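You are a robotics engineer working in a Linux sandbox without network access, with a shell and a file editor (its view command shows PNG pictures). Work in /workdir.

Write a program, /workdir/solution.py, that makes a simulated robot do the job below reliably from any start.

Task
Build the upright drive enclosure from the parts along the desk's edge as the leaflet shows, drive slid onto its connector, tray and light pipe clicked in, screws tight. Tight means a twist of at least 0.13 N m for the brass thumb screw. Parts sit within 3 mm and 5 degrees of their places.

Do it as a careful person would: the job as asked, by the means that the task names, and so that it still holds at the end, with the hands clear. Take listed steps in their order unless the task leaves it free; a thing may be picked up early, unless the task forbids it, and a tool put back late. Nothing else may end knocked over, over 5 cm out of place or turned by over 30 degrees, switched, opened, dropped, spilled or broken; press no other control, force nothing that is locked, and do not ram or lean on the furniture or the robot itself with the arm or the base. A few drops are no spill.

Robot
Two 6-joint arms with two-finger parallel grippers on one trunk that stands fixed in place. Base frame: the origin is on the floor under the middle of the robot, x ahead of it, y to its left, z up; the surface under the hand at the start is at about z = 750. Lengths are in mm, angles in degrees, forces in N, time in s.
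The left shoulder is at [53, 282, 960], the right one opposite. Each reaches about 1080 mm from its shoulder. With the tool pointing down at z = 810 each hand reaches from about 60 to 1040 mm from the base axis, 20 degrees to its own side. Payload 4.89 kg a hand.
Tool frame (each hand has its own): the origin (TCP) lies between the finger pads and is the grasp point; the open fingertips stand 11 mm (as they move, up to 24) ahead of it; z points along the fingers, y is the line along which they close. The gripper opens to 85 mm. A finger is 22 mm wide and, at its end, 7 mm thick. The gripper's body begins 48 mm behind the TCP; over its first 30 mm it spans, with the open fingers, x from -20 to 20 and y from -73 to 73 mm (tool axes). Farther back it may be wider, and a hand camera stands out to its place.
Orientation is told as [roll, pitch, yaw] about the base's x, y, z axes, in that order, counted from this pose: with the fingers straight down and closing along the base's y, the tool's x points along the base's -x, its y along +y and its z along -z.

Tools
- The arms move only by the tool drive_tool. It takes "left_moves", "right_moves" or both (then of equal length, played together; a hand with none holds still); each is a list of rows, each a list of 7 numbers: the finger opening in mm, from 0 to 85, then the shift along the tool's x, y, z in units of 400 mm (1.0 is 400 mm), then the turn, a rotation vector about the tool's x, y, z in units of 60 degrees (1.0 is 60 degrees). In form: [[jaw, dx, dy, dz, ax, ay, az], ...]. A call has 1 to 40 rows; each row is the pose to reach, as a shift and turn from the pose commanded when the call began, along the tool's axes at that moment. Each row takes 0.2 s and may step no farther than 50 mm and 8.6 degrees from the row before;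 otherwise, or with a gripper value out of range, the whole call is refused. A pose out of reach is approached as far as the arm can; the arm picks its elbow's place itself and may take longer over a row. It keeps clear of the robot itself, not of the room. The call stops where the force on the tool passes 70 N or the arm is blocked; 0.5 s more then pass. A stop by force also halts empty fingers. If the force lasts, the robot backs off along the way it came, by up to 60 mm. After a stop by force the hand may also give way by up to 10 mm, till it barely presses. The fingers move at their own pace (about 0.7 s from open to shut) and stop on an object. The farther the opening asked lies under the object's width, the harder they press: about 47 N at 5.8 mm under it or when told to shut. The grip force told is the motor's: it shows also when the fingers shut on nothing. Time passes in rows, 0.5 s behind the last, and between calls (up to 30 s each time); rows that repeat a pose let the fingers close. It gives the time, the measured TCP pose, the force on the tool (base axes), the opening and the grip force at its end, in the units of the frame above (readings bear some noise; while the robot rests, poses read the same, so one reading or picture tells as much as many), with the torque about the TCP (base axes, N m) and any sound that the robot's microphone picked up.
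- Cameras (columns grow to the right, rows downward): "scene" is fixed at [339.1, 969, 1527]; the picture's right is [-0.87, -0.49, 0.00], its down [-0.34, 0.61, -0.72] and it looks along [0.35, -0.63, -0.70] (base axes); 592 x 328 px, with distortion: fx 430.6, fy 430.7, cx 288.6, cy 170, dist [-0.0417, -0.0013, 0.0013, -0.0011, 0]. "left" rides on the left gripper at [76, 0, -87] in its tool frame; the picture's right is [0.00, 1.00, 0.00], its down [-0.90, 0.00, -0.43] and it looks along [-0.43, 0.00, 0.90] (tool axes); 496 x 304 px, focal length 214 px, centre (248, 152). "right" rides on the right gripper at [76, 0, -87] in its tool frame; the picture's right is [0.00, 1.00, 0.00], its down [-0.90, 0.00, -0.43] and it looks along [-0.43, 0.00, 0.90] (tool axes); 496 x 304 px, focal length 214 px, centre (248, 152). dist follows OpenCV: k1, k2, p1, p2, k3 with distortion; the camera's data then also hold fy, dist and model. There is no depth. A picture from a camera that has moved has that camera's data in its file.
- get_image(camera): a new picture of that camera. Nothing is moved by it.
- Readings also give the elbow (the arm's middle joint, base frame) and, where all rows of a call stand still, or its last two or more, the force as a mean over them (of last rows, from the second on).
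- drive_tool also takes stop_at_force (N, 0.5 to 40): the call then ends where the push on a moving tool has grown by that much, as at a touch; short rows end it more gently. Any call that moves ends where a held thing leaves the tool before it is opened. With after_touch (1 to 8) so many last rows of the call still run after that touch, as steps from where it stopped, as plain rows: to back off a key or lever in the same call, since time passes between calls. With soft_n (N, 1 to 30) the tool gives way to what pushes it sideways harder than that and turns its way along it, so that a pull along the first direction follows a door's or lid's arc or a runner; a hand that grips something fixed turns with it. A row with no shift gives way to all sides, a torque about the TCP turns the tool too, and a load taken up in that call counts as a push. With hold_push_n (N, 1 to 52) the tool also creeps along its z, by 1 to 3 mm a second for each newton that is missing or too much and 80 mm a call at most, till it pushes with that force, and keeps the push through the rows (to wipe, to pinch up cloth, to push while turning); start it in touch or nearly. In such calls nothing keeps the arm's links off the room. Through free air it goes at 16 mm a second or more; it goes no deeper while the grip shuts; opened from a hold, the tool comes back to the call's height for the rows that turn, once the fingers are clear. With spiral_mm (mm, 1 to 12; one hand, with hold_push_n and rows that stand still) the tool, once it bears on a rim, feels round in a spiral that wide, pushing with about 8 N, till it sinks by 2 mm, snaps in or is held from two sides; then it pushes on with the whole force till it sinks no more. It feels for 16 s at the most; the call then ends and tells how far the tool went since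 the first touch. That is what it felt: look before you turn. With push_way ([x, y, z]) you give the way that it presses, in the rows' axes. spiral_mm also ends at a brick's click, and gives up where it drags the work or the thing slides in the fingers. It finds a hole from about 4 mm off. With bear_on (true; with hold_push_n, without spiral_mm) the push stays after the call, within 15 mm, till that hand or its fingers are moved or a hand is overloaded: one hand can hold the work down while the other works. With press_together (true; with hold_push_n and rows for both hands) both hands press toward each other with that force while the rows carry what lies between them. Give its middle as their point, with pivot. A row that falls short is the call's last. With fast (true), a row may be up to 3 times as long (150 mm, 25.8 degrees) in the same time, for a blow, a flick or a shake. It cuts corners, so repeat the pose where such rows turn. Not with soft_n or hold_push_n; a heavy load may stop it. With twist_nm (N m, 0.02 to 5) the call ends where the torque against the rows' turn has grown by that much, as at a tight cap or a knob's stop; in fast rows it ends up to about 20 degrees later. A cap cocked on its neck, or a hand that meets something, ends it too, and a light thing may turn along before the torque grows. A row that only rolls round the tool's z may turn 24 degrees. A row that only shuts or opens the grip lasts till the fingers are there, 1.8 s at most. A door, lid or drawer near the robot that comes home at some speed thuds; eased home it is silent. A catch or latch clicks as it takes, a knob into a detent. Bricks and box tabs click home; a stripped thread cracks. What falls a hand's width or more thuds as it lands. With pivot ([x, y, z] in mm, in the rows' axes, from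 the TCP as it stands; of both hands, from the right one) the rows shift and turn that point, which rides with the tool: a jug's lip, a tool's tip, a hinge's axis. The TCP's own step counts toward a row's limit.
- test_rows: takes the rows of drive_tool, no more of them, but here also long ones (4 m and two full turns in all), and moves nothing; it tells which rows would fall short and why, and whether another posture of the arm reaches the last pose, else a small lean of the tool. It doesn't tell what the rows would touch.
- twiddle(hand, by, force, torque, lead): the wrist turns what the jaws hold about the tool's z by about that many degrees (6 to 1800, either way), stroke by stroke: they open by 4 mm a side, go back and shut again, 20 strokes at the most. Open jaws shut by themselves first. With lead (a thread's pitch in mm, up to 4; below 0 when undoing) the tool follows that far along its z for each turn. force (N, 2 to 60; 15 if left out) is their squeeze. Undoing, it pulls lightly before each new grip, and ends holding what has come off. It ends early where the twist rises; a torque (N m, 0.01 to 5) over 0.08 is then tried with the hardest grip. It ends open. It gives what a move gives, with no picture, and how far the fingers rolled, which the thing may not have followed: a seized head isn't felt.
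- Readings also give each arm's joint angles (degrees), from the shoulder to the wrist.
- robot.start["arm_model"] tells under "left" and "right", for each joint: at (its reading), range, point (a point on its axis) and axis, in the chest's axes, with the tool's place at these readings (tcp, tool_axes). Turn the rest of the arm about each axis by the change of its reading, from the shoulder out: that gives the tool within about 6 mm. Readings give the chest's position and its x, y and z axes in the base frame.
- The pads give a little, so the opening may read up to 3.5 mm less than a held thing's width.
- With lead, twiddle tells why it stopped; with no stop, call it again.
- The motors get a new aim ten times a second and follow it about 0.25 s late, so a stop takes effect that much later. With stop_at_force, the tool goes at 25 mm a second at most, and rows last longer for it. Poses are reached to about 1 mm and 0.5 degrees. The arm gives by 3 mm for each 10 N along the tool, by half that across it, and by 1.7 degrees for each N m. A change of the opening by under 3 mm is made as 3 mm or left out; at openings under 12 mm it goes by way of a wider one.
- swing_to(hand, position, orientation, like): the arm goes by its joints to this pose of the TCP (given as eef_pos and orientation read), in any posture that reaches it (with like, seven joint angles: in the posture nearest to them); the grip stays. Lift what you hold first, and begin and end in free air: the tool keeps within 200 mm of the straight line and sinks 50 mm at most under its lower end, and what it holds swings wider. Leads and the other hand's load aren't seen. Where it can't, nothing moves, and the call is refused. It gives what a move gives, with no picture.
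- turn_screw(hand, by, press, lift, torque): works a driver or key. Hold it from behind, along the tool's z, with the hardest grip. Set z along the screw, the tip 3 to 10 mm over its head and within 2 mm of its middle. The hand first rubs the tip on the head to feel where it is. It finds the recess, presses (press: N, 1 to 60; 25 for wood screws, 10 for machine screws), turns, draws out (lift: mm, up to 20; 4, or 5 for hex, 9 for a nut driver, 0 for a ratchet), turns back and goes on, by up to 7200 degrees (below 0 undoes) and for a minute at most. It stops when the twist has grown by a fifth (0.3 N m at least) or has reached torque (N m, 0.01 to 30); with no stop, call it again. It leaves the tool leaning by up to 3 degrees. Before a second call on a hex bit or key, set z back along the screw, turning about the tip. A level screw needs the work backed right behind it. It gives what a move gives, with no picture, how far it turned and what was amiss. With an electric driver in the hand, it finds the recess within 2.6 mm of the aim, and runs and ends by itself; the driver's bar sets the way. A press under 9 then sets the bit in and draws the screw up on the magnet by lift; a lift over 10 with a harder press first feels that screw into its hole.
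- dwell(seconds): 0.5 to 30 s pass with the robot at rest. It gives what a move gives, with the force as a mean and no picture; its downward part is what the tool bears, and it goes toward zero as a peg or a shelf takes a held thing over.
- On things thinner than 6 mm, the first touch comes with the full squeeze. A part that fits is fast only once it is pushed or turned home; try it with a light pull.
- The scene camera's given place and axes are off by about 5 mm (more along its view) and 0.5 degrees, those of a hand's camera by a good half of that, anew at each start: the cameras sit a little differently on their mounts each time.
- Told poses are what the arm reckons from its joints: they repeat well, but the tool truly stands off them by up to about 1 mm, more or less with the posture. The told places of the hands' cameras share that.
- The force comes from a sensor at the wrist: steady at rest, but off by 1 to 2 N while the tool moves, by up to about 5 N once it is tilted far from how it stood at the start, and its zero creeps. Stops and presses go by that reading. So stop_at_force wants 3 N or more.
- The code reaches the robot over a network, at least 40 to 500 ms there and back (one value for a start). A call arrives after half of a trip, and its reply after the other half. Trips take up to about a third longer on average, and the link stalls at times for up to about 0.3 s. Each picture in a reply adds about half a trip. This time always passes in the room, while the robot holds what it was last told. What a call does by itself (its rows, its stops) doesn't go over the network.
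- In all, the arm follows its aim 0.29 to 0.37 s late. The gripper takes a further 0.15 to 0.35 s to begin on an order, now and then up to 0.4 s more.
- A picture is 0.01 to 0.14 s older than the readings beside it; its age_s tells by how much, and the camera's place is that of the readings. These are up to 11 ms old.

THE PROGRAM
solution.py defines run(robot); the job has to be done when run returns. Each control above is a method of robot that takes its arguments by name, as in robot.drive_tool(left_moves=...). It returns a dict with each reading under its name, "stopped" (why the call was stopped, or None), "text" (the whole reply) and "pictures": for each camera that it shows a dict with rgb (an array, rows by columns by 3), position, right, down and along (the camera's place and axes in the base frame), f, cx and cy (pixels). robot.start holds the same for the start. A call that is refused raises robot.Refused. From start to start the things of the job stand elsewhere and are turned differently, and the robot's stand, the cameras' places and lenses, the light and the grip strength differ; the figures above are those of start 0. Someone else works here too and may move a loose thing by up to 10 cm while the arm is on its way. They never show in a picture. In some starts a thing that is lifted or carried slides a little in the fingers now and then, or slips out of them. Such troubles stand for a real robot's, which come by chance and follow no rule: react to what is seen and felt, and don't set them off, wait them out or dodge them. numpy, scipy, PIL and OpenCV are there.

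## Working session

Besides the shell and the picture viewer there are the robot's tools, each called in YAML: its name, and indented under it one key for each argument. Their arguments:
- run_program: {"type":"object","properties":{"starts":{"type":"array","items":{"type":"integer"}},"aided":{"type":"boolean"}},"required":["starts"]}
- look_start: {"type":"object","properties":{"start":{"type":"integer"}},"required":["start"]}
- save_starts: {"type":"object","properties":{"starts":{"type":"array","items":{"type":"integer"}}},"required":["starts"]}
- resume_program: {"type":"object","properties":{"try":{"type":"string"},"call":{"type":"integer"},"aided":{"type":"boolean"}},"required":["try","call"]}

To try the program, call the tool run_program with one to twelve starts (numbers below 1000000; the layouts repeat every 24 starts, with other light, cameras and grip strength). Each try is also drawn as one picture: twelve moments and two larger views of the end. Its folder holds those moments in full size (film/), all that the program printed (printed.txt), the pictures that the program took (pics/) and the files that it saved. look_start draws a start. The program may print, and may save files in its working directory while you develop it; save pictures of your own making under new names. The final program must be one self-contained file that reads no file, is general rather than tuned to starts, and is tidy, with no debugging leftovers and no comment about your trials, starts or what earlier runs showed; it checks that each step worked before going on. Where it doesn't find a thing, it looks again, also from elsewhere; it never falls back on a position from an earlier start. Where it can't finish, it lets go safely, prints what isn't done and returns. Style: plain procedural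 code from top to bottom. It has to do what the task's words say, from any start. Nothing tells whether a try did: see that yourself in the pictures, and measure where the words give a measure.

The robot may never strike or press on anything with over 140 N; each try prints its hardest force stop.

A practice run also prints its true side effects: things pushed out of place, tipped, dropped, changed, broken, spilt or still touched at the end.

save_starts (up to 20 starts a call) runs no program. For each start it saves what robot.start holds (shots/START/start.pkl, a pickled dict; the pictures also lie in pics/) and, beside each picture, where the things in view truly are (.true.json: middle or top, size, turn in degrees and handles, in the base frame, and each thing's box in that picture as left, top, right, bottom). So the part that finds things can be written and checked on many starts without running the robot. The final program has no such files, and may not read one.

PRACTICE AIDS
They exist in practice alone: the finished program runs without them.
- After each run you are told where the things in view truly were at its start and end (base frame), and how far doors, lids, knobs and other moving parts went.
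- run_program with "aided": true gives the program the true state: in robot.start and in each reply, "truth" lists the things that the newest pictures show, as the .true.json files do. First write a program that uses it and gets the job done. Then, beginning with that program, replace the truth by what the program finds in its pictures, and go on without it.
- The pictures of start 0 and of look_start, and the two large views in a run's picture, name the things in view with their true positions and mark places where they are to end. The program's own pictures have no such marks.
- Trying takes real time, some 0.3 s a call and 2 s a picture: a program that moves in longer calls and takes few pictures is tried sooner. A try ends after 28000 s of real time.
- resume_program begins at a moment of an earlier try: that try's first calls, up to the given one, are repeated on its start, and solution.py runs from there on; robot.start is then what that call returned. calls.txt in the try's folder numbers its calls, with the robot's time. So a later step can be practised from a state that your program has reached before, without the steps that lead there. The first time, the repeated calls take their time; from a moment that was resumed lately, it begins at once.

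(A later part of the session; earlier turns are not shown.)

run_program:
  starts: [96,97,98,99,100,101,102,103,104,105,106,107]
  aided: true

```text
start 96: the program ran to its end; ended at 3564 s after 1045 calls; force stops 0; side effects: none; picture: runs/047_start96/film.png
truly, at the start (base frame, mm): enclosure stand middle [886.0, -18.0, 758.0], turned -81.0 degrees; damper pad middle [820.0, 158.0, 755.0], turned -102.0 degrees; damper pad middle [732.0, -89.0, 755.0], turned 161.0 degrees; bridge board middle [762.0, -326.0, 802.0], turned 0.0 degrees; locking wedge middle [762.0, -280.0, 806.0], turned -90.0 degrees; drive rail middle [753.0, 44.0, 757.0], turned -108.0 degrees; upright sleeve middle [884.0, 200.0, 810.0], turned -89.0 degrees; upright tray middle [890.0, -300.0, 769.0], turned -92.0 degrees; archive drive middle [734.0, 217.0, 805.0], turned -9.0 degrees; brass thumb screw middle [844.0, -152.0, 761.0], turned 127.0 degrees; brass thumb screw middle [720.0, -171.0, 760.0], turned 81.0 degrees; light pipe middle [704.0, -266.0, 756.0], turned 146.0 degrees; enclosure parts holder middle [762.0, -235.0, 760.0], turned -90.0 degrees; archive drive holder middle [734.0, 217.0, 761.0], turned -99.0 degrees
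truly, at the end (base frame, mm): enclosure stand middle [726.0, 5.0, 758.0], turned -84.0 degrees; upright sleeve middle [725.0, 5.0, 829.0], turned -84.0 degrees; upright tray middle [726.0, 5.0, 823.0], turned -84.0 degrees; light pipe middle [733.0, -63.0, 887.0], turned 170.0 degrees
truly, parts that move: screw box lid turns from 0 (shut) to 150 (open) degrees: -0 at the start, -0 to -0 on the way, -0 at the end; black enclosure power switch turns from -12 (shut) to 12 (open) degrees: -12 at the start, -12 to -12 on the way, -12 at the end
664 Setback: something has slipped from the left hand. drive<travel<fit_in<advance<advance<<genexpr>
827 Setback: something has slipped from the right hand. drive<travel<put_down<advance<advance<<genexpr>
1045 The enclosure is built.

start 97: the program ran to its end; ended at 2218 s after 708 calls; force stops 0; side effects: none; picture: runs/047_start97/film.png
truly, at the start (base frame, mm): enclosure stand middle [911.0, -6.0, 758.0], turned -18.0 degrees; damper pad middle [902.0, -177.0, 755.0], turned 46.0 degrees; damper pad middle [706.0, 49.0, 755.0], turned 38.0 degrees; bridge board middle [756.0, -322.0, 802.0], turned 0.0 degrees; locking wedge middle [755.0, -276.0, 806.0], turned -90.0 degrees; drive rail middle [760.0, 7.0, 763.0], turned -90.0 degrees; upright sleeve middle [881.0, 201.0, 810.0], turned -92.0 degrees; upright tray middle [898.0, -373.0, 769.0], turned -109.0 degrees; archive drive middle [788.0, 188.0, 805.0], turned 7.0 degrees; brass thumb screw middle [696.0, -127.0, 761.0], turned 37.0 degrees; brass thumb screw middle [711.0, -72.0, 761.0], turned 80.0 degrees; light pipe middle [774.0, -374.0, 756.0], turned -95.0 degrees; archive drive holder middle [788.0, 188.0, 761.0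], turned -83.0 degrees; enclosure parts holder middle [755.0, -231.0, 760.0], turned -90.0 degrees; rail holder middle [761.0, 7.0, 755.0], turned -90.0 degrees; enclosure leaflet middle [828.0, 601.0, 883.0], turned -77.0 degrees
truly, at the end (base frame, mm): enclosure stand middle [831.0, -68.0, 758.0], turned -92.0 degrees; upright sleeve middle [831.0, -67.0, 829.0], turned -92.0 degrees; upright tray middle [831.0, -68.0, 823.0], turned -92.0 degrees; brass thumb screw middle [829.0, -172.0, 889.0], turned 25.0 degrees; brass thumb screw middle [834.0, 36.0, 889.0], turned 66.0 degrees; light pipe middle [829.0, -135.0, 887.0], turned 180.0 degrees
truly, parts that move: screw box lid turns from 0 (shut) to 150 (open) degrees: -0 at the start, -0 to -0 on the way, -0 at the end; black enclosure power switch turns from -12 (shut) to 12 (open) degrees: -12 at the start, -12 to -12 on the way, -12 at the end
708 The enclosure is built.

start 98: the program ran to its end; ended at 2350 s after 745 calls; force stops 0; side effects: none; picture: runs/047_start98/film.png
truly, at the start (base frame, mm): enclosure stand middle [922.0, 59.0, 758.0], turned -92.0 degrees; damper pad middle [814.0, 399.0, 755.0], turned 52.0 degrees; bridge board middle [724.0, -268.0, 802.0], turned -10.0 degrees; locking wedge middle [732.0, -223.0, 806.0], turned -100.0 degrees; drive rail middle [735.0, 67.0, 757.0], turned 89.0 degrees; upright sleeve middle [879.0, 303.0, 810.0], turned -88.0 degrees; upright tray middle [904.0, -244.0, 769.0], turned -111.0 degrees; archive drive middle [724.0, 305.0, 805.0], turned 5.0 degrees; brass thumb screw middle [816.0, -22.0, 761.0], turned 137.0 degrees; brass thumb screw middle [848.0, -230.0, 761.0], turned -53.0 degrees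; light pipe middle [811.0, -69.0, 756.0], turned 31.0 degrees; enclosure parts holder middle [740.0, -179.0, 760.0], turned -100.0 degrees; archive drive holder middle [725.0, 305.0, 761.0], turned -85.0 degrees; rail holder middle [802.0, 90.0, 755.0], turned -90.0 degrees
truly, at the end (base frame, mm): enclosure stand middle [731.0, 40.0, 758.0], turned -102.0 degrees; upright sleeve middle [731.0, 41.0, 829.0], turned -103.0 degrees; upright tray middle [731.0, 40.0, 823.0], turned -102.0 degrees; brass thumb screw middle [753.0, 142.0, 889.0], turned -159.0 degrees; brass thumb screw middle [708.0, -61.0, 889.0], turned -47.0 degrees; light pipe middle [717.0, -26.0, 887.0], turned -179.0 degrees
truly, parts that move: screw box lid turns from 0 (shut) to 150 (open) degrees: -0 at the start, -0 to -0 on the way, -0 at the end; black enclosure power switch turns from -12 (shut) to 12 (open) degrees: -12 at the start, -12 to -12 on the way, -12 at the end
745 The enclosure is built.

start 99: the program ran to its end; ended at 2898 s after 896 calls; force stops 0; side effects: none; picture: runs/047_start99/film.png
truly, at the start (base frame, mm): enclosure stand middle [911.0, 119.0, 758.0], turned 6.0 degrees; damper pad middle [940.0, 210.0, 755.0], turned 56.0 degrees; damper pad middle [940.0, 2.0, 755.0], turned 158.0 degrees; damper pad middle [888.0, -45.0, 755.0], turned 150.0 degrees; bridge board middle [754.0, -236.0, 802.0], turned -1.0 degrees; locking wedge middle [755.0, -190.0, 806.0], turned -92.0 degrees; drive rail middle [728.0, 143.0, 756.0], turned 87.0 degrees; upright sleeve middle [884.0, 331.0, 810.0], turned -90.0 degrees; upright tray middle [906.0, -262.0, 769.0], turned -97.0 degrees; archive drive middle [780.0, 318.0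, 805.0], turned -4.0 degrees; brass thumb screw middle [777.0, 0.0, 761.0], turned -92.0 degrees; brass thumb screw middle [716.0, 8.0, 761.0], turned -155.0 degrees; light pipe middle [929.0, -103.0, 756.0], turned -85.0 degrees; enclosure parts holder middle [757.0, -145.0, 760.0], turned -92.0 degrees; archive drive holder middle [780.0, 318.0, 761.0], turned -94.0 degrees; rail holder middle [764.0, 123.0, 755.0], turned -106.0 degrees
truly, at the end (base frame, mm): enclosure stand middle [845.0, 74.0, 758.0], turned -108.0 degrees; upright sleeve middle [845.0, 74.0, 829.0], turned -108.0 degrees; upright tray middle [845.0, 74.0, 823.0], turned -108.0 degrees; brass thumb screw middle [812.0, -25.0, 889.0], turned -73.0 degrees; brass thumb screw middle [878.0, 173.0, 889.0], turned -154.0 degrees; light pipe middle [824.0, 10.0, 887.0], turned 175.0 degrees
truly, parts that move: screw box lid turns from 0 (shut) to 150 (open) degrees: -0 at the start, -0 to -0 on the way, -0 at the end
392 Setback: the right arm has no free way. travel<fit_in<advance<advance<<genexpr>
896 The enclosure is built.

start 100: the program ran to its end; ended at 2604 s after 764 calls; force stops 0; side effects: none; picture: runs/047_start100/film.png
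truly, at the start (base frame, mm): enclosure stand middle [845.0, 48.0, 760.0], turned -14.0 degrees; damper pad middle [640.0, 108.0, 755.0], turned 113.0 degrees; damper pad middle [594.0, -61.0, 755.0], turned 51.0 degrees; damper pad middle [826.0, 153.0, 755.0], turned 120.0 degrees; bridge board middle [662.0, -276.0, 802.0], turned 0.0 degrees; locking wedge middle [662.0, -230.0, 806.0], turned -90.0 degrees; drive rail middle [708.0, 69.0, 763.0], turned -75.0 degrees; upright sleeve middle [848.0, 268.0, 812.0], turned 19.0 degrees; upright tray middle [818.0, -210.0, 769.0], turned 27.0 degrees; archive drive middle [648.0, 287.0, 805.0], turned 12.0 degrees; brass thumb screw middle [608.0, -192.0, 761.0], turned -140.0 degrees; brass thumb screw middle [703.0, -368.0, 761.0], turned 151.0 degrees; light pipe middle [739.0, -51.0, 756.0], turned -44.0 degrees; enclosure parts holder middle [662.0, -185.0, 760.0], turned -90.0 degrees; archive drive holder middle [648.0, 287.0, 761.0], turned -78.0 degrees; rail holder middle [709.0, 69.0, 755.0], turned -75.0 degrees
truly, at the end (base frame, mm): enclosure stand middle [791.0, -3.0, 758.0], turned 89.0 degrees; upright sleeve middle [791.0, -4.0, 829.0], turned 89.0 degrees; upright tray middle [791.0, -3.0, 823.0], turned 89.0 degrees; brass thumb screw middle [793.0, 101.0, 889.0], turned 177.0 degrees; brass thumb screw middle [789.0, -107.0, 889.0], turned 144.0 degrees; light pipe middle [793.0, 64.0, 887.0], turned 74.0 degrees; enclosure leaflet middle [749.0, 619.0, 883.0], turned -85.0 degrees; archive drive holder middle [648.0, 287.0, 761.0], turned -78.0 degrees
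truly, parts that move: screw box lid turns from 0 (shut) to 150 (open) degrees: -0 at the start, -0 to -0 on the way, -0 at the end; black enclosure power switch turns from -12 (shut) to 12 (open) degrees: -12 at the start, -12 to -12 on the way, -12 at the end
764 The enclosure is built.

start 101: the program ran to its end; ended at 2445 s after 688 calls; force stops 0; side effects: none; picture: runs/047_start101/film.png
truly, at the start (base frame, mm): enclosure stand middle [858.0, -96.0, 758.0], turned -92.0 degrees; damper pad middle [766.0, -205.0, 755.0], turned -143.0 degrees; damper pad middle [690.0, -139.0, 755.0], turned -62.0 degrees; damper pad middle [774.0, 52.0, 755.0], turned -131.0 degrees; bridge board middle [704.0, -421.0, 802.0], turned 5.0 degrees; locking wedge middle [700.0, -376.0, 806.0], turned -85.0 degrees; drive rail middle [754.0, -65.0, 763.0], turned -95.0 degrees; upright sleeve middle [841.0, 126.0, 810.0], turned -82.0 degrees; upright tray middle [838.0, -450.0, 769.0], turned 95.0 degrees; archive drive middle [682.0, 59.0, 805.0], turned -5.0 degrees; brass thumb screw middle [696.0, -524.0, 761.0], turned 6.0 degrees; brass thumb screw middle [796.0, -262.0, 761.0], turned 150.0 degrees; light pipe middle [734.0, -525.0, 756.0], turned 23.0 degrees; archive drive holder middle [682.0, 59.0, 761.0], turned -95.0 degrees; enclosure parts holder middle [696.0, -331.0, 760.0], turned -85.0 degrees; rail holder middle [755.0, -65.0, 755.0], turned -95.0 degrees
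truly, at the end (base frame, mm): enclosure stand middle [838.0, -132.0, 758.0], turned -68.0 degrees; upright sleeve middle [838.0, -132.0, 829.0], turned -68.0 degrees; upright tray middle [838.0, -132.0, 823.0], turned -68.0 degrees; brass thumb screw middle [799.0, -36.0, 889.0], turned 25.0 degrees; brass thumb screw middle [876.0, -229.0, 889.0], turned 107.0 degrees; light pipe middle [864.0, -196.0, 887.0], turned -159.0 degrees; enclosure leaflet middle [772.0, 496.0, 883.0], turned -80.0 degrees; enclosure parts holder middle [696.0, -331.0, 760.0], turned -85.0 degrees
truly, parts that move: screw box lid turns from 0 (shut) to 150 (open) degrees: -0 at the start, -0 to -0 on the way, -0 at the end
688 The enclosure is built.

start 102: the program ran to its end; ended at 2889 s after 902 calls; force stops 0; side effects: none; picture: runs/047_start102/film.png
truly, at the start (base frame, mm): enclosure stand middle [903.0, -45.0, 758.0], turned -77.0 degrees; damper pad middle [937.0, -334.0, 755.0], turned 149.0 degrees; damper pad middle [847.0, -346.0, 755.0], turned -145.0 degrees; bridge board middle [751.0, -361.0, 802.0], turned 0.0 degrees; locking wedge middle [751.0, -316.0, 806.0], turned -90.0 degrees; drive rail middle [887.0, -209.0, 757.0], turned -38.0 degrees; upright sleeve middle [875.0, 168.0, 810.0], turned -90.0 degrees; upright tray middle [849.0, -511.0, 769.0], turned -169.0 degrees; archive drive middle [777.0, 163.0, 805.0], turned -10.0 degrees; brass thumb screw middle [735.0, -21.0, 761.0], turned -5.0 degrees; brass thumb screw middle [806.0, -274.0, 761.0], turned 132.0 degrees; light pipe middle [728.0, -104.0, 756.0], turned -29.0 degrees; enclosure parts holder middle [751.0, -271.0, 760.0], turned -90.0 degrees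; archive drive holder middle [777.0, 163.0, 761.0], turned -100.0 degrees; rail holder middle [802.0, -60.0, 755.0], turned -90.0 degrees
truly, at the end (base frame, mm): enclosure stand middle [728.0, -40.0, 758.0], turned -100.0 degrees; bridge board middle [716.0, -107.0, 816.0], turned -10.0 degrees; upright sleeve middle [728.0, -39.0, 829.0], turned -100.0 degrees; upright tray middle [728.0, -40.0, 823.0], turned -100.0 degrees; archive drive middle [730.0, -31.0, 825.0], turned -10.0 degrees; brass thumb screw middle [710.0, -142.0, 889.0], turned 173.0 degrees; enclosure leaflet middle [828.0, 538.0, 883.0], turned -80.0 degrees
truly, parts that move: screw box lid turns from 0 (shut) to 150 (open) degrees: -0 at the start, -0 to -0 on the way, -0 at the end; black enclosure power switch turns from -12 (shut) to 12 (open) degrees: -12 at the start, -12 to -12 on the way, -12 at the end
902 The enclosure is built.

start 103: the program ran to its end; ended at 3398 s after 1053 calls; force stops 0; side effects: none; picture: runs/047_start103/film.png
truly, at the start (base frame, mm): enclosure stand middle [848.0, 61.0, 758.0], turned 88.0 degrees; damper pad middle [735.0, -85.0, 755.0], turned -108.0 degrees; damper pad middle [799.0, -145.0, 755.0], turned 155.0 degrees; bridge board middle [678.0, -214.0, 802.0], turned 4.0 degrees; locking wedge middle [675.0, -169.0, 806.0], turned -86.0 degrees; drive rail middle [774.0, 53.0, 757.0], turned -88.0 degrees; upright sleeve middle [832.0, 267.0, 810.0], turned -85.0 degrees; upright tray middle [894.0, -206.0, 813.0], turned -93.0 degrees; archive drive middle [726.0, 274.0, 805.0], turned 10.0 degrees; brass thumb screw middle [764.0, -282.0, 761.0], turned -72.0 degrees; brass thumb screw middle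 [685.0, 126.0, 761.0], turned -19.0 degrees; light pipe middle [806.0, -83.0, 756.0], turned 177.0 degrees; archive drive holder middle [726.0, 274.0, 761.0], turned -80.0 degrees; enclosure parts holder middle [671.0, -124.0, 760.0], turned -86.0 degrees; enclosure leaflet middle [789.0, 635.0, 883.0], turned -80.0 degrees; rail holder middle [752.0, 40.0, 755.0], turned -90.0 degrees
truly, at the end (base frame, mm): enclosure stand middle [674.0, 123.0, 758.0], turned 98.0 degrees; upright sleeve middle [675.0, 122.0, 829.0], turned 98.0 degrees; upright tray middle [674.0, 123.0, 823.0], turned 98.0 degrees; archive drive middle [675.0, 114.0, 825.0], turned -172.0 degrees; brass thumb screw middle [661.0, 226.0, 889.0], turned 72.0 degrees; enclosure leaflet middle [789.0, 635.0, 883.0], turned -80.0 degrees
truly, parts that move: screw box lid turns from 0 (shut) to 150 (open) degrees: -0 at the start, -0 to -0 on the way, -0 at the end; black enclosure power switch turns from -12 (shut) to 12 (open) degrees: -12 at the start, -12 to -12 on the way, -12 at the end
53 Setback: something has slipped from the right hand. drive<set_jaws<grasp<pick_up<advance<advance<<genexpr>
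474 Setback: the board does not go in. sink<fit_in<advance<advance<<genexpr>
1053 The enclosure is built.

start 104: the program ran to its end; ended at 2353 s after 699 calls; force stops 0; side effects: none; picture: runs/047_start104/film.png
truly, at the start (base frame, mm): enclosure stand middle [905.0, 180.0, 758.0], turned 124.0 degrees; damper pad middle [736.0, 75.0, 755.0], turned 145.0 degrees; damper pad middle [946.0, 28.0, 755.0], turned -3.0 degrees; damper pad middle [710.0, -327.0, 755.0], turned -103.0 degrees; bridge board middle [730.0, -190.0, 802.0], turned -3.0 degrees; locking wedge middle [732.0, -145.0, 806.0], turned -93.0 degrees; drive rail middle [799.0, 89.0, 763.0], turned -91.0 degrees; upright sleeve middle [947.0, 364.0, 812.0], turned -36.0 degrees; upright tray middle [856.0, -239.0, 769.0], turned -94.0 degrees; archive drive middle [739.0, 292.0, 805.0], turned -13.0 degrees; brass thumb screw middle [700.0, 169.0, 761.0], turned -38.0 degrees; brass thumb screw middle [749.0, 127.0, 761.0], turned -134.0 degrees; light pipe middle [801.0, -87.0, 756.0], turned 70.0 degrees; enclosure parts holder middle [734.0, -100.0, 760.0], turned -93.0 degrees; archive drive holder middle [739.0, 292.0, 761.0], turned -103.0 degrees; rail holder middle [800.0, 89.0, 755.0], turned -91.0 degrees
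truly, at the end (base frame, mm): enclosure stand middle [864.0, -2.0, 758.0], turned -89.0 degrees; upright sleeve middle [864.0, -1.0, 829.0], turned -89.0 degrees; upright tray middle [864.0, -2.0, 823.0], turned -89.0 degrees; brass thumb screw middle [861.0, 102.0, 889.0], turned -49.0 degrees; brass thumb screw middle [866.0, -106.0, 889.0], turned -176.0 degrees; light pipe middle [866.0, -69.0, 887.0], turned 179.0 degrees
truly, parts that move: screw box lid turns from 0 (shut) to 150 (open) degrees: -0 at the start, -0 to -0 on the way, -0 at the end; black enclosure power switch turns from -12 (shut) to 12 (open) degrees: -12 at the start, -12 to -12 on the way, -12 at the end
699 The enclosure is built.

start 105: the program ran to its end; ended at 2599 s after 781 calls; force stops 0; side effects: none; picture: runs/047_start105/film.png
truly, at the start (base frame, mm): enclosure stand middle [828.0, 35.0, 758.0], turned 11.0 degrees; damper pad middle [591.0, 221.0, 755.0], turned 172.0 degrees; damper pad middle [618.0, 42.0, 755.0], turned 90.0 degrees; damper pad middle [617.0, 95.0, 755.0], turned 52.0 degrees; bridge board middle [662.0, -276.0, 802.0], turned 0.0 degrees; locking wedge middle [662.0, -230.0, 806.0], turned -90.0 degrees; drive rail middle [677.0, 39.0, 763.0], turned -81.0 degrees; upright sleeve middle [837.0, 238.0, 812.0], turned 34.0 degrees; upright tray middle [784.0, -151.0, 769.0], turned 102.0 degrees; archive drive middle [670.0, 233.0, 805.0], turned -11.0 degrees; brass thumb screw middle [604.0, -116.0, 761.0], turned -22.0 degrees; brass thumb screw middle [709.0, -356.0, 761.0], turned -62.0 degrees; light pipe middle [705.0, -182.0, 756.0], turned 109.0 degrees; archive drive holder middle [670.0, 233.0,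 761.0], turned -101.0 degrees; rail holder middle [677.0, 39.0, 755.0], turned -81.0 degrees; enclosure parts holder middle [662.0, -185.0, 760.0], turned -90.0 degrees
truly, at the end (base frame, mm): enclosure stand middle [787.0, 80.0, 758.0], turned 60.0 degrees; bridge board middle [821.0, 140.0, 816.0], turned 151.0 degrees; upright sleeve middle [787.0, 81.0, 829.0], turned 61.0 degrees; upright tray middle [787.0, 80.0, 823.0], turned 61.0 degrees; brass thumb screw middle [736.0, -10.0, 889.0], turned -32.0 degrees; brass thumb screw middle [838.0, 171.0, 889.0], turned 7.0 degrees; enclosure leaflet middle [752.0, 615.0, 883.0], turned -86.0 degrees
truly, parts that move: screw box lid turns from 0 (shut) to 150 (open) degrees: -0 at the start, -0 to -0 on the way, -0 at the end; black enclosure power switch turns from -12 (shut) to 12 (open) degrees: -12 at the start, -12 to -12 on the way, -12 at the end
781 The enclosure is built.

start 106: the program ran to its end; ended at 3165 s after 941 calls; force stops 0; side effects: none; picture: runs/047_start106/film.png
truly, at the start (base frame, mm): enclosure stand middle [872.0, -4.0, 759.0], turned 39.0 degrees; damper pad middle [861.0, -123.0, 755.0], turned 128.0 degrees; damper pad middle [679.0, 15.0, 755.0], turned 128.0 degrees; damper pad middle [845.0, 137.0, 755.0], turned -15.0 degrees; bridge board middle [746.0, -347.0, 802.0], turned -1.0 degrees; locking wedge middle [747.0, -301.0, 806.0], turned -91.0 degrees; drive rail middle [671.0, -211.0, 757.0], turned 99.0 degrees; upright sleeve middle [892.0, 226.0, 812.0], turned 15.0 degrees; upright tray middle [869.0, -278.0, 769.0], turned 92.0 degrees; archive drive middle [685.0, 150.0, 805.0], turned -10.0 degrees; brass thumb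 screw middle [745.0, 35.0, 761.0], turned 144.0 degrees; brass thumb screw middle [874.0, -127.0, 771.0], turned 20.0 degrees; light pipe middle [660.0, -341.0, 756.0], turned 14.0 degrees; enclosure parts holder middle [748.0, -256.0, 760.0], turned -91.0 degrees; enclosure leaflet middle [807.0, 515.0, 883.0], turned -87.0 degrees; archive drive holder middle [685.0, 150.0, 761.0], turned -100.0 degrees
truly, at the end (base frame, mm): enclosure stand middle [808.0, 34.0, 758.0], turned -69.0 degrees; upright sleeve middle [809.0, 33.0, 829.0], turned -69.0 degrees; upright tray middle [808.0, 34.0, 823.0], turned -69.0 degrees; brass thumb screw middle [845.0, -64.0, 889.0], turned 89.0 degrees; brass thumb screw middle [770.0, 131.0, 889.0], turned -5.0 degrees; light pipe middle [833.0, -31.0, 887.0], turned 141.0 degrees; enclosure leaflet middle [807.0, 515.0, 883.0], turned -87.0 degrees
truly, parts that move: screw box lid turns from 0 (shut) to 150 (open) degrees: -0 at the start, -0 to -0 on the way, -0 at the end; black enclosure power switch turns from -12 (shut) to 12 (open) degrees: -12 at the start, -12 to -12 on the way, -12 at the end
190 Setback: the tray does not go in. sink<fit_in<advance<advance<<genexpr>
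746 Setback: something has slipped from the left hand. drive<move<pick_up<advance<advance<<genexpr>
941 The enclosure is built.

start 107: the program ran to its end; ended at 2656 s after 772 calls; force stops 0; side effects: none; picture: runs/047_start107/film.png
truly, at the start (base frame, mm): enclosure stand middle [933.0, 109.0, 760.0], turned -47.0 degrees; damper pad middle [857.0, -163.0, 755.0], turned 111.0 degrees; damper pad middle [941.0, 251.0, 755.0], turned -135.0 degrees; damper pad middle [811.0, -23.0, 755.0], turned 98.0 degrees; bridge board middle [740.0, -259.0, 802.0], turned -8.0 degrees; locking wedge middle [746.0, -213.0, 806.0], turned -98.0 degrees; drive rail middle [802.0, 68.0, 763.0], turned -72.0 degrees; upright sleeve middle [875.0, 319.0, 810.0], turned -90.0 degrees; upright tray middle [934.0, -124.0, 813.0], turned -103.0 degrees; archive drive middle [733.0, 326.0, 805.0], turned 4.0 degrees; brass thumb screw middle [760.0, -26.0, 761.0], turned 39.0 degrees; brass thumb screw middle [747.0, 103.0, 761.0], turned 171.0 degrees; light pipe middle [796.0, 258.0, 756.0], turned -111.0 degrees; archive drive holder middle [733.0, 326.0, 761.0], turned -86.0 degrees; enclosure leaflet middle [826.0, 685.0, 883.0], turned -80.0 degrees; enclosure parts holder middle [752.0, -169.0, 760.0], turned -98.0 degrees
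truly, at the end (base frame, mm): enclosure stand middle [718.0, 97.0, 758.0], turned -90.0 degrees; upright sleeve middle [718.0, 97.0, 829.0], turned -90.0 degrees; upright tray middle [718.0, 97.0, 823.0], turned -90.0 degrees; brass thumb screw middle [718.0, 201.0, 889.0], turned -175.0 degrees; brass thumb screw middle [718.0, -7.0, 889.0], turned -173.0 degrees; light pipe middle [718.0, 29.0, 887.0], turned 150.0 degrees
truly, parts that move: black enclosure power switch turns from -12 (shut) to 12 (open) degrees: -12 at the start, -12 to -12 on the way, -12 at the end
772 The enclosure is built.
```

```bash
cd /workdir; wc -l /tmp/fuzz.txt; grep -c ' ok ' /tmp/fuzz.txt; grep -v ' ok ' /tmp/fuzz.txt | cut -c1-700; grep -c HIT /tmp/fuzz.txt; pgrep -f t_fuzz
```

```text
68 /tmp/fuzz.txt
52
18 CRASH    ~~~^^^^^^
  File "/workdir/dev/lib.py", line 1245, in next_move
    return any_plan(thing, step)
  File "/workdir/dev/lib.py", line 1223, in any_plan
    rough = rough_grips(thing)
  File "/workdir/dev/lib.py", line 1135, in rough_grips
    if (width := np.ptp(between)) < 42:
                 ~~~~~~^^^^^^^^^
    return _methods._ptp(a, axis=axis, out=out, **kwargs)
           ~~~~~~~~~~~~~^^^^^^^^^^^^^^^^^^^^^^^^^^^^^^^^^
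    umr_maximum(a, axis, None, out, keepdims),
    ~~~~~~~~~~~^^^^^^^^^^^^^^^^^^^^^^^^^^^^^^
ValueError: zero-size array to reduction operation maximum which has no identity

1
5619
```

```bash
cd /workdir; dev/lg 047_start99 365 400 | cut -c1-190; echo; dev/lg 047_start103 40 58 | cut -c1-220
```

```text
365 . travel>rest>travel l 6 [851.1 88.4 945.2] [0.2 8.0 70.4] F [0.0 -0.7 -0.2] w 0.0
366 . travel>rest>travel l 40 [562.0 442.5 1103.4] [-1.9 0.0 15.2] F [0.2 -0.9 -0.6] w 85.0
367 . travel>rest>travel l 12 [449.9 469.4 1080.6] [0.0 -0.2 0.2] F [0.3 -0.8 0.1] w 85.0
368 . <genexpr>>inspect>travel r 40 [789.3 -113.1 993.9] [-12.2 3.1 126.6] F [0.1 -0.6 -0.4] w 85.0
369 . <genexpr>>inspect>travel r 12 [800.0 -4.4 865.0] [-13.1 7.8 149.3] F [0.0 -0.8 -0.1] w 85.0
371 . <genexpr>>inspect>travel r 37 [801.4 -3.3 865.9] [12.9 -7.5 -30.9] F [0.9 -0.8 -0.4] w 85.0
372 track tray 0.49 moved [ 0. 0.1 -0.3 0. -0. 0. ] (847.0 76.4 760.2 yaw -109.3 up [0.1 0.1]) TRUE-mid [ 0.1 0.4 -0.2] yaw -109 tilt 0
373 . pick_up>inspect>travel r 29 [739.1 -239.9 907.1] [10.8 10.6 -118.9] F [0.0 0.2 -0.5] w 85.0
375 . pick_up>inspect>travel r 19 [725.2 -243.5 902.7] [22.1 -21.0 -34.1] F [1.3 -0.1 -1.2] w 85.0
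376 track board 0.60 moved [-0.7 0.3 -0.1 -0.7 0.6 0.3] (754.3 -236.8 753.8 yaw -91.6 up [-2.8 -0.7]) TRUE-mid [-0.9 -0.6 0.1] yaw -1 tilt 87
377 . pick_up>grasp>travel r 1 [725.2 -243.5 902.7] [22.1 -21.0 -34.1] F [1.1 0.0 -1.2] w 85.0
378 . pick_up>grasp>travel r 3 [733.5 -242.6 898.4] [14.7 -22.1 -18.9] F [0.5 0.4 -1.1] w 42.5
379 . pick_up>grasp>travel r 23 [756.1 -238.4 902.4] [0.6 -2.8 88.2] F [-0.4 -0.9 -0.1] w 42.5
380 confirm board True [-0.6 0.4 0.2 -0.3 -0.3 -0.1] 0.63 [-0.7 0.7 -0.1 -0.3 -0.4 -0.1] 0.68 [-0.3 0.1 0.3 -0.2 0.3 -0.2] 0.54
381 . pick_up>grasp>settle r 3 [755.8 -236.5 888.7] [0.6 -2.8 88.2] F [-0.3 0.0 -0.1] w 42.5
382 . pick_up>grasp>settle r 1 [756.5 -237.6 887.6] [0.6 -2.8 88.2] F [0.1 -0.4 -0.5] w 42.5
383 . pick_up>grasp>settle r 1 [755.2 -236.8 887.6] [0.6 -2.8 88.2] F [-0.1 -0.8 -0.3] w 42.5
384 . pick_up>grasp>settle r 1 [756.1 -237.6 887.6] [0.6 -2.8 88.2] F [-0.5 -0.5 -0.3] w 42.5
385 . pick_up>grasp>feel r 8 [755.1 -235.3 858.2] [1.1 -2.2 88.2] F [-0.7 -0.3 0.0] w 42.5
386 . pick_up>grasp>settle r 1 [756.3 -235.7 858.3] [1.0 -2.2 88.2] F [-0.7 -0.5 0.0] w 42.5
387 . pick_up>grasp>settle r 1 [755.1 -236.1 857.3] [1.0 -2.2 88.2] F [-0.8 -0.4 -0.4] w 42.5
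388 . pick_up>grasp>settle r 1 [754.8 -235.0 858.3] [1.0 -2.2 88.2] F [-0.4 -0.1 -0.7] w 42.5
389 . pick_up>grasp>settle r 1 [756.7 -236.3 857.3] [1.0 -2.2 88.2] F [-1.0 0.0 -0.3] w 42.5
390 . pick_up>grasp>settle r 1 [755.3 -235.3 858.4] [1.0 -2.2 88.2] F [-0.5 -0.3 -0.3] w 42.5
391 . pick_up>grasp>set_jaws r 4 [755.4 -235.3 858.4] [1.0 -2.2 88.2] F [-0.6 -0.4 -0.2] w 30.0
392 . <genexpr>>pick_up r 7 [755.0 -235.2 893.3] [1.0 -2.2 88.2] F [-0.3 0.2 -0.7] w 30.0
392 !! Setback: the right arm has no free way. travel<fit_in<advance<advance<<genexpr>
393 . _run_code>free_hands>set_jaws r 4 [755.0 -235.2 893.5] [1.0 -2.2 88.2] F [-0.4 0.1 -0.6] w 30.0
394 . set_aside>put_down>travel r 26 [885.6 -238.0 889.5] [0.2 0.4 4.1] F [-1.2 -0.1 -0.4] w 30.0
395 . set_aside>put_down>travel r 4 [887.2 -216.6 879.5] [0.2 0.4 -0.3] F [-0.2 -0.1 -0.5] w 30.0
396 inhand board [-0.7 0.7 -0.1 -0.3 -0.4 -0.1] 0.68 [-0.3 0.1 0.3 -0.2 0.3 -0.2] 0.54 moved [-0. 0. 0. -0. 0. -0.] TRUE-mid [-0.6 -0.6 0.7] yaw -90 tilt 90
397 . put_down>line_up>settle r 2 [886.5 -215.3 872.1] [0.2 0.4 -0.3] F [-0.4 -0.2 -0.2] w 30.0
398 . put_down>line_up>settle r 1 [886.7 -216.8 872.2] [0.2 0.4 -0.3] F [-0.5 -0.3 -0.6] w 30.0
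399 . set_aside>put_down>touch_down r 40 [886.8 -216.9 854.1] [0.2 0.4 -0.3] F [-0.6 -0.1 0.6] w 30.0 stop 13: force
400 . put_down>let_go>set_jaws r 4 [886.8 -216.9 854.1] [0.2 0.4 -0.3] F [-0.8 0.0 0.3] w 42.5

40 . pick_up>grasp>travel r 2 [774.8 53.9 829.2] [0.2 0.0 -119.7] F [-0.1 0.8 -0.8] w 85.1
41 . pick_up>grasp>travel r 35 [774.6 53.2 830.9] [0.2 -0.3 91.9] F [-0.3 0.7 -0.3] w 24.3
42 confirm rail True [-0. -0.3 -0.3 -0. -0. -0.1] 0.86 [-0. -0.4 -0.7 -0. 0. -0.1] 0.88 [-0. -0.1 -0.1 -0. 0. -0. ] 0.79
43 . pick_up>grasp>settle r 3 [774.7 53.4 816.3] [0.3 -0.3 91.9] F [-0.1 0.7 0.2] w 24.3
44 . pick_up>grasp>feel r 8 [775.3 53.4 786.2] [-0.1 0.1 91.9] F [-0.3 -0.1 -0.1] w 24.3
45 . pick_up>grasp>settle r 1 [773.7 53.4 786.5] [-0.1 0.0 91.9] F [0.0 0.4 -0.2] w 24.3
46 . pick_up>grasp>settle r 1 [775.2 53.0 785.6] [-0.1 0.0 91.9] F [-0.3 0.3 0.3] w 24.3
47 . pick_up>grasp>settle r 1 [774.4 54.1 787.0] [-0.2 0.0 91.9] F [-0.1 0.8 -0.1] w 24.3
48 . pick_up>grasp>settle r 1 [775.3 53.3 785.8] [-0.1 0.0 91.9] F [-0.2 0.8 -0.1] w 24.3
49 . pick_up>grasp>settle r 1 [773.9 53.2 785.9] [-0.1 0.0 91.9] F [-0.4 0.6 -0.2] w 24.3
50 . pick_up>grasp>settle r 1 [774.7 52.7 785.9] [-0.1 0.0 91.9] F [-0.3 0.5 -0.4] w 24.3
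51 . pick_up>grasp>settle r 1 [774.3 54.2 786.9] [-0.1 0.1 91.9] F [-0.4 0.6 0.4] w 24.3
52 . pick_up>grasp>settle r 1 [775.3 53.2 785.8] [-0.1 0.0 91.9] F [-0.5 0.8 0.4] w 24.3
53 . pick_up>grasp>set_jaws r 4 [775.8 53.4 789.3] [-0.1 0.0 91.9] F [-0.7 1.2 0.1] w 0.0 stop 2: the held thing left the tool
53 !! Setback: something has slipped from the right hand. drive<set_jaws<grasp<pick_up<advance<advance<<genexpr>
54 . free_hands>let_go>set_jaws r 4 [775.9 53.4 789.4] [-0.1 0.0 91.9] F [-0.6 1.2 -0.6] w 12.2
55 . _run_code>free_hands>let_go r 6 [775.8 53.2 834.3] [-0.1 0.0 91.9] F [-0.8 0.6 -0.8] w 12.2
56 . free_hands>rest>travel r 6 [775.5 53.9 944.3] [-0.2 0.0 91.9] F [0.2 0.6 -0.6] w 12.2
57 . free_hands>rest>travel r 40 [571.0 -421.2 1105.7] [-0.2 0.0 21.0] F [0.2 0.8 -0.3] w 85.1
58 . free_hands>rest>travel r 13 [450.7 -470.1 1079.5] [0.3 -0.3 0.4] F [0.3 0.6 -0.7] w 85.1
```

```bash
cd /workdir; grep ' ok ' /tmp/fuzz.txt | sed 's/!!something has slipped from the \(left\|right\) hand[<a-z_]*//g' | awk '$7>1 || /HIT/ || /!!/ || /[lr]400/' | cut -c1-420; echo; dev/lg 047_start103 30 41 'MOVE|track' | cut -c1-220;  dev/lg 047_start103 58 130 'MOVE|track|STOCK|SITE' | cut -c1-260
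```

```text
17 ok 045_start82 330 pad 200s 1 | sleeve:r37->(796,-504,60) DROP sleeve (900,205,4)  sleeve:r37->(856,-404,90) pad:l48->(688,-104,60) HIT-6@fadv>advance>put_down>travel pad:l9 sleeve:r43->(676,-76,-90) sleeve:l8->(851,23,-81)
19 ok 045_start82 126 tray 699s 2 | drive:r28->(784,-516,150) sleeve:r43->(772,-620,0) pad:l31->(684,-60,0) stand:l6 tray:r7 screw:r27->(856,-220,0) pad:r34->(684,-4,0) screw:l30->(684,0,0)
21 ok 046_start87 654 screw 43s 2 | screw:r9 DROP screw (895,-55,127 lying)  screw:r30->(888,-104,60 lying) DROP screw (927,-94,-142)  screw:r31->(856,-204,0) screw:r8 pipe:l36->(875,102,120 lying)
22 ok 046_start89 277 pad 27s 2 | pad:r7 DROP pad (862,-164,-83)  pad:r7 DROP pad (855,-119,-73)  pad:r7
23 ok 046_start86 244 pad 69s 2 | pad:r7 DROP pad (658,-93,124)  pad:r7 DROP pad (676,-82,-55)  pad:r7 screw:r29->(676,-72,0) pipe:r34->(681,106,60 lying)
36 ok 045_start82 152 tray 351s 2 | pad:l25->(684,-60,0) stand:l6 tray:l7 screw:r23->(684,-4,0) screw:l31->(684,-4,0)
39 ok 045_start83 87 tray 154s 2 | stand:l5 tray:r33->(768,-484,-90) tray:r6 sleeve:l37->(904,-4,90) screw:r36->(896,100,0)
43 ok 046_start86 428 wedge 42s 2 | wedge:r7 DROP wedge (731,-327,100 lying)  wedge:l14 DROP wedge (750,-234,-86 lying)  wedge:r36->(840,-324,0) wedge:r7 screw:r29->(676,-72,0) pipe:r34->(681,106,60 lying)
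56 ok 045_start81 290 board 45s 2 | board:r9 DROP board (839,41,124 lying)  board:r51->(799,-252,-180 lying) board:r40->(696,-492,-90) DROP board (701,-277,-60 lying)  board:r48->(786,-113,120) board:l9 parts holder:r25->(636,-200,90)
60 ok 045_start76 496 wedge 33s 2 | wedge:r7 DROP wedge (777,-174,7 lying)  wedge:r45->(632,-28,90 lying) DROP wedge (691,-200,-0 lying)  wedge:r47->(640,0,0) wedge:r7

33 MOVE stand : rail (774.3 53.7 753.2 yaw 91.8 up [-0. -0.]) right z [ 0. 0. -1.] at [-0. 0. 32.] -> (748.0 -364.0 754.0 yaw 0.0 up [0. 0.])
39 track rail 0.78 moved [ -0.1 -0.4 1.1 0. 0. -179.8] (774.6 53.5 754.3 yaw -88.0 up [-0. -0.]) TRUE-mid [-0.6 -0.5 -0.3] yaw -88 tilt 0
90 STOCK 618 sleeve [832. 268. 750.] leaflet [788. 635. 750.] tray [ 894. -206. 750.] board [ 679. -215. 754.] wedge [ 675. -168. 754.] parts holder [ 671. -123. 750.] stand [848. 61. 750.] 
97 track rail 0.79 moved [-0.3 -0.4 -0.2 -0. 0.1 0. ] (781.8 53.7 755.2 yaw 92.1 up [ 0. 90.]) TRUE-mid [0.2 0.1 0.8] yaw -88 tilt 90
97 SITE (678.0 108.0 750.0 yaw 100.0 up [0. 0.])
97 MOVE stand : screw (684.7 126.4 760.8 yaw 0.2 up [0. 0.]) right z [ 0. 0. -1.] at [-0. 0. 26.4] -> (700.0 -352.0 761.0 yaw 0.0 up [0. 0.])
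104 track screw 0.70 moved [ 0.6 -0.2 0.3 -0. 0. 180. ] (685.3 126.2 761.1 yaw -179.8 up [-0. 0.]) TRUE-mid [-0.3 -0.2 -0.6] yaw -19 tilt 0
121 MOVE stand : stand (847.6 61.2 749.7 yaw 88.5 up [ 0.3 -0.5]) left z [ 0. 0. -1.] at [-10.5 -0. 29.6] 
129 track stand 0.67 moved [ 0. -0. -0.2 0.7 0.3 0. ] (847.6 61.2 749.5 yaw 88.5 up [0. 0.2]) TRUE-mid [ 0.4 -0.2 0. ] yaw 88 tilt 0
```

```bash
cd /workdir; dev/lg 047_start103 430 480 | grep -v settle | cut -c1-200; echo; dev/lg 047_start106 160 200 | grep -v settle | cut -c1-200
```

```text
430 . pick_up>grasp>feel r 8 [678.7 -212.4 856.5] [-1.1 -3.4 -85.8] F [-0.3 0.8 0.1] w 41.4
438 . pick_up>grasp>set_jaws r 4 [679.5 -212.8 857.0] [-1.1 -3.4 -85.8] F [-0.4 0.9 0.3] w 30.0
439 . <genexpr>>pick_up r 7 [679.0 -212.8 891.9] [-1.1 -3.3 -85.8] F [-0.1 1.1 -0.6] w 30.0
440 . <genexpr>>fit_in>travel r 40 [728.9 112.8 909.8] [-0.1 0.2 74.3] F [0.8 1.1 -1.1] w 30.0
441 . <genexpr>>fit_in>travel r 11 [690.7 153.6 1020.4] [-0.3 -0.1 95.0] F [-0.1 1.1 -1.0] w 30.0
442 . <genexpr>>fit_in>travel r 13 [669.7 161.9 905.0] [0.0 -0.3 100.1] F [0.3 1.1 0.0] w 30.0
443 inhand board [ 0.5 -0.9 0.2 0.6 -0.6 -0.9] 0.58 [ 0.1 -0. -0. -0.1 -0.2 -0.3] 0.58 moved [ 0. -0. 0. 0. -0. 0.] TRUE-mid [-0.3 -4.2 1.7] yaw -170 tilt 84
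443 confirm tray True [ 0.3 0.1 -0.1 0. -0. 0.1] 0.71 [ 0.3 0.2 -0.1 -0. -0. 0.1] 0.70 [ 0.1 0. -0. 0. -0. -0. ] 0.61
453 . fit_in>sink>feel r 14 [667.9 172.1 892.5] [0.0 -0.3 99.6] F [0.2 1.1 1.0] w 30.0 stop 6: force
454 inhand board [ 0.3 0.2 -0.1 -0. -0. 0.1] 0.70 [ 0.1 0. -0. 0. -0. -0. ] 0.61 moved [-0. 0. 0. -0. 0. 0.] TRUE-mid [ 0.5 -4.4 1.2] yaw -170 tilt 84
455 . fit_in>sink>press r 8 hold=10 spir=3 [668.0 170.2 892.1] [-0.5 -0.7 98.3] F [1.5 3.7 7.3] w 30.0 the right tool went since the first touch: [0.0 -2.0 -0.4]
456 . fit_in>sink>press r 8 hold=1 [668.1 168.6 892.8] [-0.2 -0.3 99.3] F [1.8 2.4 1.5] w 30.0
457 . fit_in>sink>feel r 11 [668.3 168.8 892.3] [-0.5 -0.2 99.3] F [0.1 1.3 0.6] w 30.0 stop 4: force
458 . <genexpr>>fit_in>sink r 1 [667.1 169.0 897.2] [0.3 -0.2 99.3] F [0.3 0.8 -1.3] w 30.0
459 . <genexpr>>fit_in>sink r 1 [667.2 170.2 897.3] [0.2 -0.2 99.3] F [-0.4 0.9 -0.6] w 30.0
460 . fit_in>sink>feel r 13 [667.4 170.4 892.7] [0.2 -0.2 99.3] F [-0.2 1.2 -0.5] w 30.0 stop 6: force
461 . <genexpr>>fit_in>sink r 1 [667.2 170.5 897.8] [0.2 -0.2 99.3] F [0.0 0.6 -0.3] w 30.0
462 . <genexpr>>fit_in>sink r 1 [666.9 171.7 897.3] [0.2 -0.2 99.3] F [-0.2 0.7 -0.3] w 30.0
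463 . fit_in>sink>feel r 13 [666.5 172.1 893.0] [0.2 -0.2 99.3] F [0.1 -0.1 0.9] w 30.0 stop 5: force
464 . fit_in>sink>press r 8 hold=10 spir=3 [667.5 172.3 891.8] [0.4 -0.5 99.2] F [-1.7 2.7 6.8] w 30.0 the right tool went since the first touch: [0.8 0.1 -1.0]
465 . fit_in>sink>press r 8 hold=1 [667.9 170.7 892.2] [0.3 -0.2 100.2] F [-1.5 1.5 0.3] w 30.0
466 . fit_in>sink>feel r 11 [667.5 170.7 892.1] [0.1 -0.2 100.1] F [-0.3 1.7 0.1] w 30.0 stop 4: force
467 . <genexpr>>fit_in>sink r 1 [668.5 170.7 896.9] [0.0 -0.1 100.2] F [0.2 0.8 -1.3] w 30.0
468 . <genexpr>>fit_in>sink r 1 [667.6 172.9 897.0] [0.0 -0.1 100.1] F [-0.3 0.3 -1.1] w 30.0
469 . fit_in>sink>feel r 12 [667.7 172.5 892.6] [0.0 -0.1 100.1] F [0.0 0.6 1.0] w 30.0 stop 5: force
470 . fit_in>sink>press r 8 hold=10 spir=3 [667.1 173.8 891.8] [0.7 -0.4 100.3] F [-3.5 1.2 7.4] w 30.0 the right tool went since the first touch: [-0.5 1.2 -0.7]
471 . fit_in>sink>press r 8 hold=1 [667.5 172.9 892.0] [0.7 -0.2 99.3] F [-2.2 1.1 1.0] w 30.0
472 . fit_in>sink>feel r 10 [667.4 172.4 891.8] [0.7 -0.3 99.3] F [-0.8 0.9 -0.1] w 30.0 stop 3: force
473 . fit_in>sink>press r 8 hold=10 spir=3 [666.8 170.7 892.1] [-0.9 -0.2 99.0] F [4.7 2.6 6.0] w 30.0 the right tool went since the first touch: [-0.5 -1.7 0.3]
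474 . fit_in>sink>press r 8 hold=1 [665.1 170.2 892.6] [0.2 -0.1 99.0] F [-0.2 1.3 3.0] w 30.0
474 !! Setback: the board does not go in. sink<fit_in<advance<advance<<genexpr>
475 . _run_code>free_hands>set_jaws r 4 [665.1 170.2 892.6] [0.2 -0.1 99.0] F [-0.2 1.3 3.2] w 30.0
476 . set_aside>put_down>travel r 35 [801.1 -159.3 887.7] [0.1 -0.2 63.0] F [-0.4 0.9 -0.7] w 30.0
477 . set_aside>put_down>travel r 5 [806.9 -189.8 878.5] [-0.2 -0.2 60.1] F [0.0 0.9 -0.1] w 30.0
478 inhand board [ 0.3 0.2 -0.1 -0. -0. 0.1] 0.70 [ 0.1 0. -0. 0. -0. -0. ] 0.61 moved [ 0. -0. 0. 0. -0. 0.] TRUE-mid [-2.2 -4.1 2.2] yaw 150 tilt 84
480 . set_aside>put_down>touch_down r 40 [807.0 -190.0 852.7] [-0.2 -0.2 60.1] F [0.2 1.2 1.6] w 30.0 stop 13: force

160 . pick_up>inspect>travel r 11 [840.7 -314.1 933.7] [11.7 9.3 -118.8] F [-0.9 -0.7 0.5] w 85.2
162 . pick_up>inspect>travel r 33 [855.9 -311.6 936.3] [-0.4 -0.1 59.8] F [-0.8 -0.6 -0.2] w 85.2
163 track tray 0.64 moved [ 0.1 -5.2 -0.1 0.2 0. 0.4] (861.2 -311.9 749.9 yaw 90.4 up [-0. 0.2]) TRUE-mid [ 0.6 -0.1 0.1] yaw 90 tilt 0
164 . pick_up>grasp>travel r 1 [855.9 -311.6 936.3] [-0.4 -0.1 59.7] F [-0.6 -0.7 -0.2] w 85.2
165 . pick_up>grasp>travel r 10 [860.9 -295.3 829.7] [0.5 8.0 90.8] F [-0.4 -1.0 0.2] w 46.3
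166 confirm tray True [ 0.5 -0.1 -0.1 -0. -0.2 0. ] 0.46 [-0.4 -0.1 -0.1 -0.1 -1.1 -0.9] 0.42 [ 0.1 -0.1 -0.1 -0. -0. 0. ] 0.57
168 . pick_up>grasp>feel r 8 [861.5 -301.8 785.3] [0.5 8.0 90.3] F [-1.0 -0.7 0.0] w 46.3
169 . pick_up>grasp>set_jaws r 4 [861.5 -301.7 785.5] [0.6 8.0 90.3] F [-0.9 -0.5 0.2] w 34.3
170 . <genexpr>>pick_up r 7 [861.1 -302.1 820.0] [0.5 8.0 90.3] F [-0.4 -1.1 -1.4] w 34.3
171 . <genexpr>>fit_in>travel r 40 [832.5 -19.9 849.1] [2.4 5.3 -49.4] F [-0.8 -0.7 -1.7] w 34.3
172 . <genexpr>>fit_in>travel r 1 [829.9 -11.3 851.1] [1.7 6.3 -54.8] F [-0.1 -0.7 -1.4] w 34.3
173 . <genexpr>>fit_in>travel r 6 [819.7 18.1 815.5] [0.3 8.1 -69.3] F [-1.2 0.1 -1.4] w 34.3
174 inhand tray [ 0.4 -0. 6.9 -0. -1.8 -0. ] 0.41 [ 0.7 -0. 1.7 -0. 3.1 -0. ] 0.39 moved [-0. -0. 0. 0. 0. 0.] TRUE-mid [ 0. 0.4 -4.8] yaw -69 tilt 1
174 confirm stand True [ 0.1 -0.5 0. 0. -0. 0.1] 0.84 [ 0.1 -0.6 0.1 0. -0. 0.2] 0.85 [-0. -0.1 0. 0. 0. 0.1] 0.69
178 . fit_in>sink>feel r 8 [819.6 18.4 802.0] [0.1 7.5 -69.3] F [0.0 -0.7 0.9] w 34.3 stop 7: force
179 inhand tray [ 0.3 -0. 6.9 -0. -1.9 0. ] 0.42 [ 0.7 -0. 1.7 -0. 3.1 -0. ] 0.41 moved [ 0. 0. 0. 0. -0. 0.] TRUE-mid [ 0.1 -0.2 -5.2] yaw -69 tilt 0
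180 . fit_in>sink>press r 8 hold=10 spir=3 [815.9 21.3 801.8] [0.2 7.8 -69.7] F [0.6 -1.9 6.4] w 34.3 the right tool went since the first touch: [-3.9 2.8 0.0]
181 . fit_in>sink>press r 8 hold=1 [815.7 21.3 802.1] [0.0 7.9 -70.6] F [1.3 -2.5 0.0] w 34.3
182 . fit_in>sink>feel r 5 [815.6 21.4 801.9] [0.2 7.7 -70.6] F [1.3 -2.9 1.0] w 34.3 stop 4: force
183 . fit_in>sink>press r 8 hold=10 spir=3 [813.2 25.9 801.8] [0.1 7.9 -70.3] F [-5.3 -4.5 5.6] w 34.3 the right tool went since the first touch: [-2.3 4.5 0.0]
184 . fit_in>sink>press r 8 hold=1 [813.3 25.9 802.1] [0.0 7.9 -69.8] F [-4.3 -3.1 -1.1] w 34.3
185 . fit_in>sink>feel r 5 [813.1 25.9 801.9] [0.2 7.8 -69.8] F [-0.7 -1.9 0.2] w 34.3 stop 3: force
186 . fit_in>sink>press r 8 hold=10 spir=3 [812.2 26.0 801.8] [0.3 7.9 -69.7] F [2.9 8.6 7.0] w 34.3 the right tool went since the first touch: [-1.2 0.0 0.0]
187 . fit_in>sink>press r 8 hold=1 [811.6 24.7 802.1] [0.4 8.0 -70.2] F [0.5 3.5 0.3] w 34.3
188 . fit_in>sink>feel r 5 [811.6 24.8 802.0] [0.3 8.0 -70.2] F [0.6 3.4 1.4] w 34.3 stop 4: force
189 . fit_in>sink>press r 8 hold=10 spir=3 [810.3 26.4 801.8] [0.2 7.9 -70.2] F [-3.8 -2.8 6.3] w 34.3 the right tool went since the first touch: [-1.4 1.7 -0.1]
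190 . fit_in>sink>press r 8 hold=1 [810.6 26.5 801.8] [0.2 7.9 -69.7] F [-1.6 -0.3 2.4] w 34.3
190 !! Setback: the tray does not go in. sink<fit_in<advance<advance<<genexpr>
191 . _run_code>free_hands>set_jaws r 4 [810.6 26.5 801.8] [0.2 7.9 -69.7] F [-1.4 0.2 2.4] w 34.3
192 . set_aside>put_down>travel r 34 [859.9 -292.2 833.9] [-0.3 8.2 -88.1] F [-0.9 -0.2 -0.9] w 34.3
193 . set_aside>put_down>travel r 6 [856.1 -321.8 810.4] [-0.1 8.0 -89.8] F [-0.9 -0.5 -1.2] w 34.3
194 inhand tray [ 0.3 -0. 6.9 -0. -1.9 -0. ] 0.38 [ 0.6 -0. 2. -0. 2.8 -0. ] 0.36 moved [0. 0. 0. 0. 0. 0.] TRUE-mid [-0.1 0.6 -4.7] yaw -90 tilt 0
199 . set_aside>put_down>touch_down r 17 [856.4 -322.4 790.5] [0.1 7.9 -89.8] F [-0.6 -0.7 1.4] w 34.3 stop 10: force
200 . put_down>let_go>set_jaws r 4 [856.4 -322.4 790.5] [0.1 7.9 -89.8] F [-1.0 -0.5 0.9] w 46.8
```

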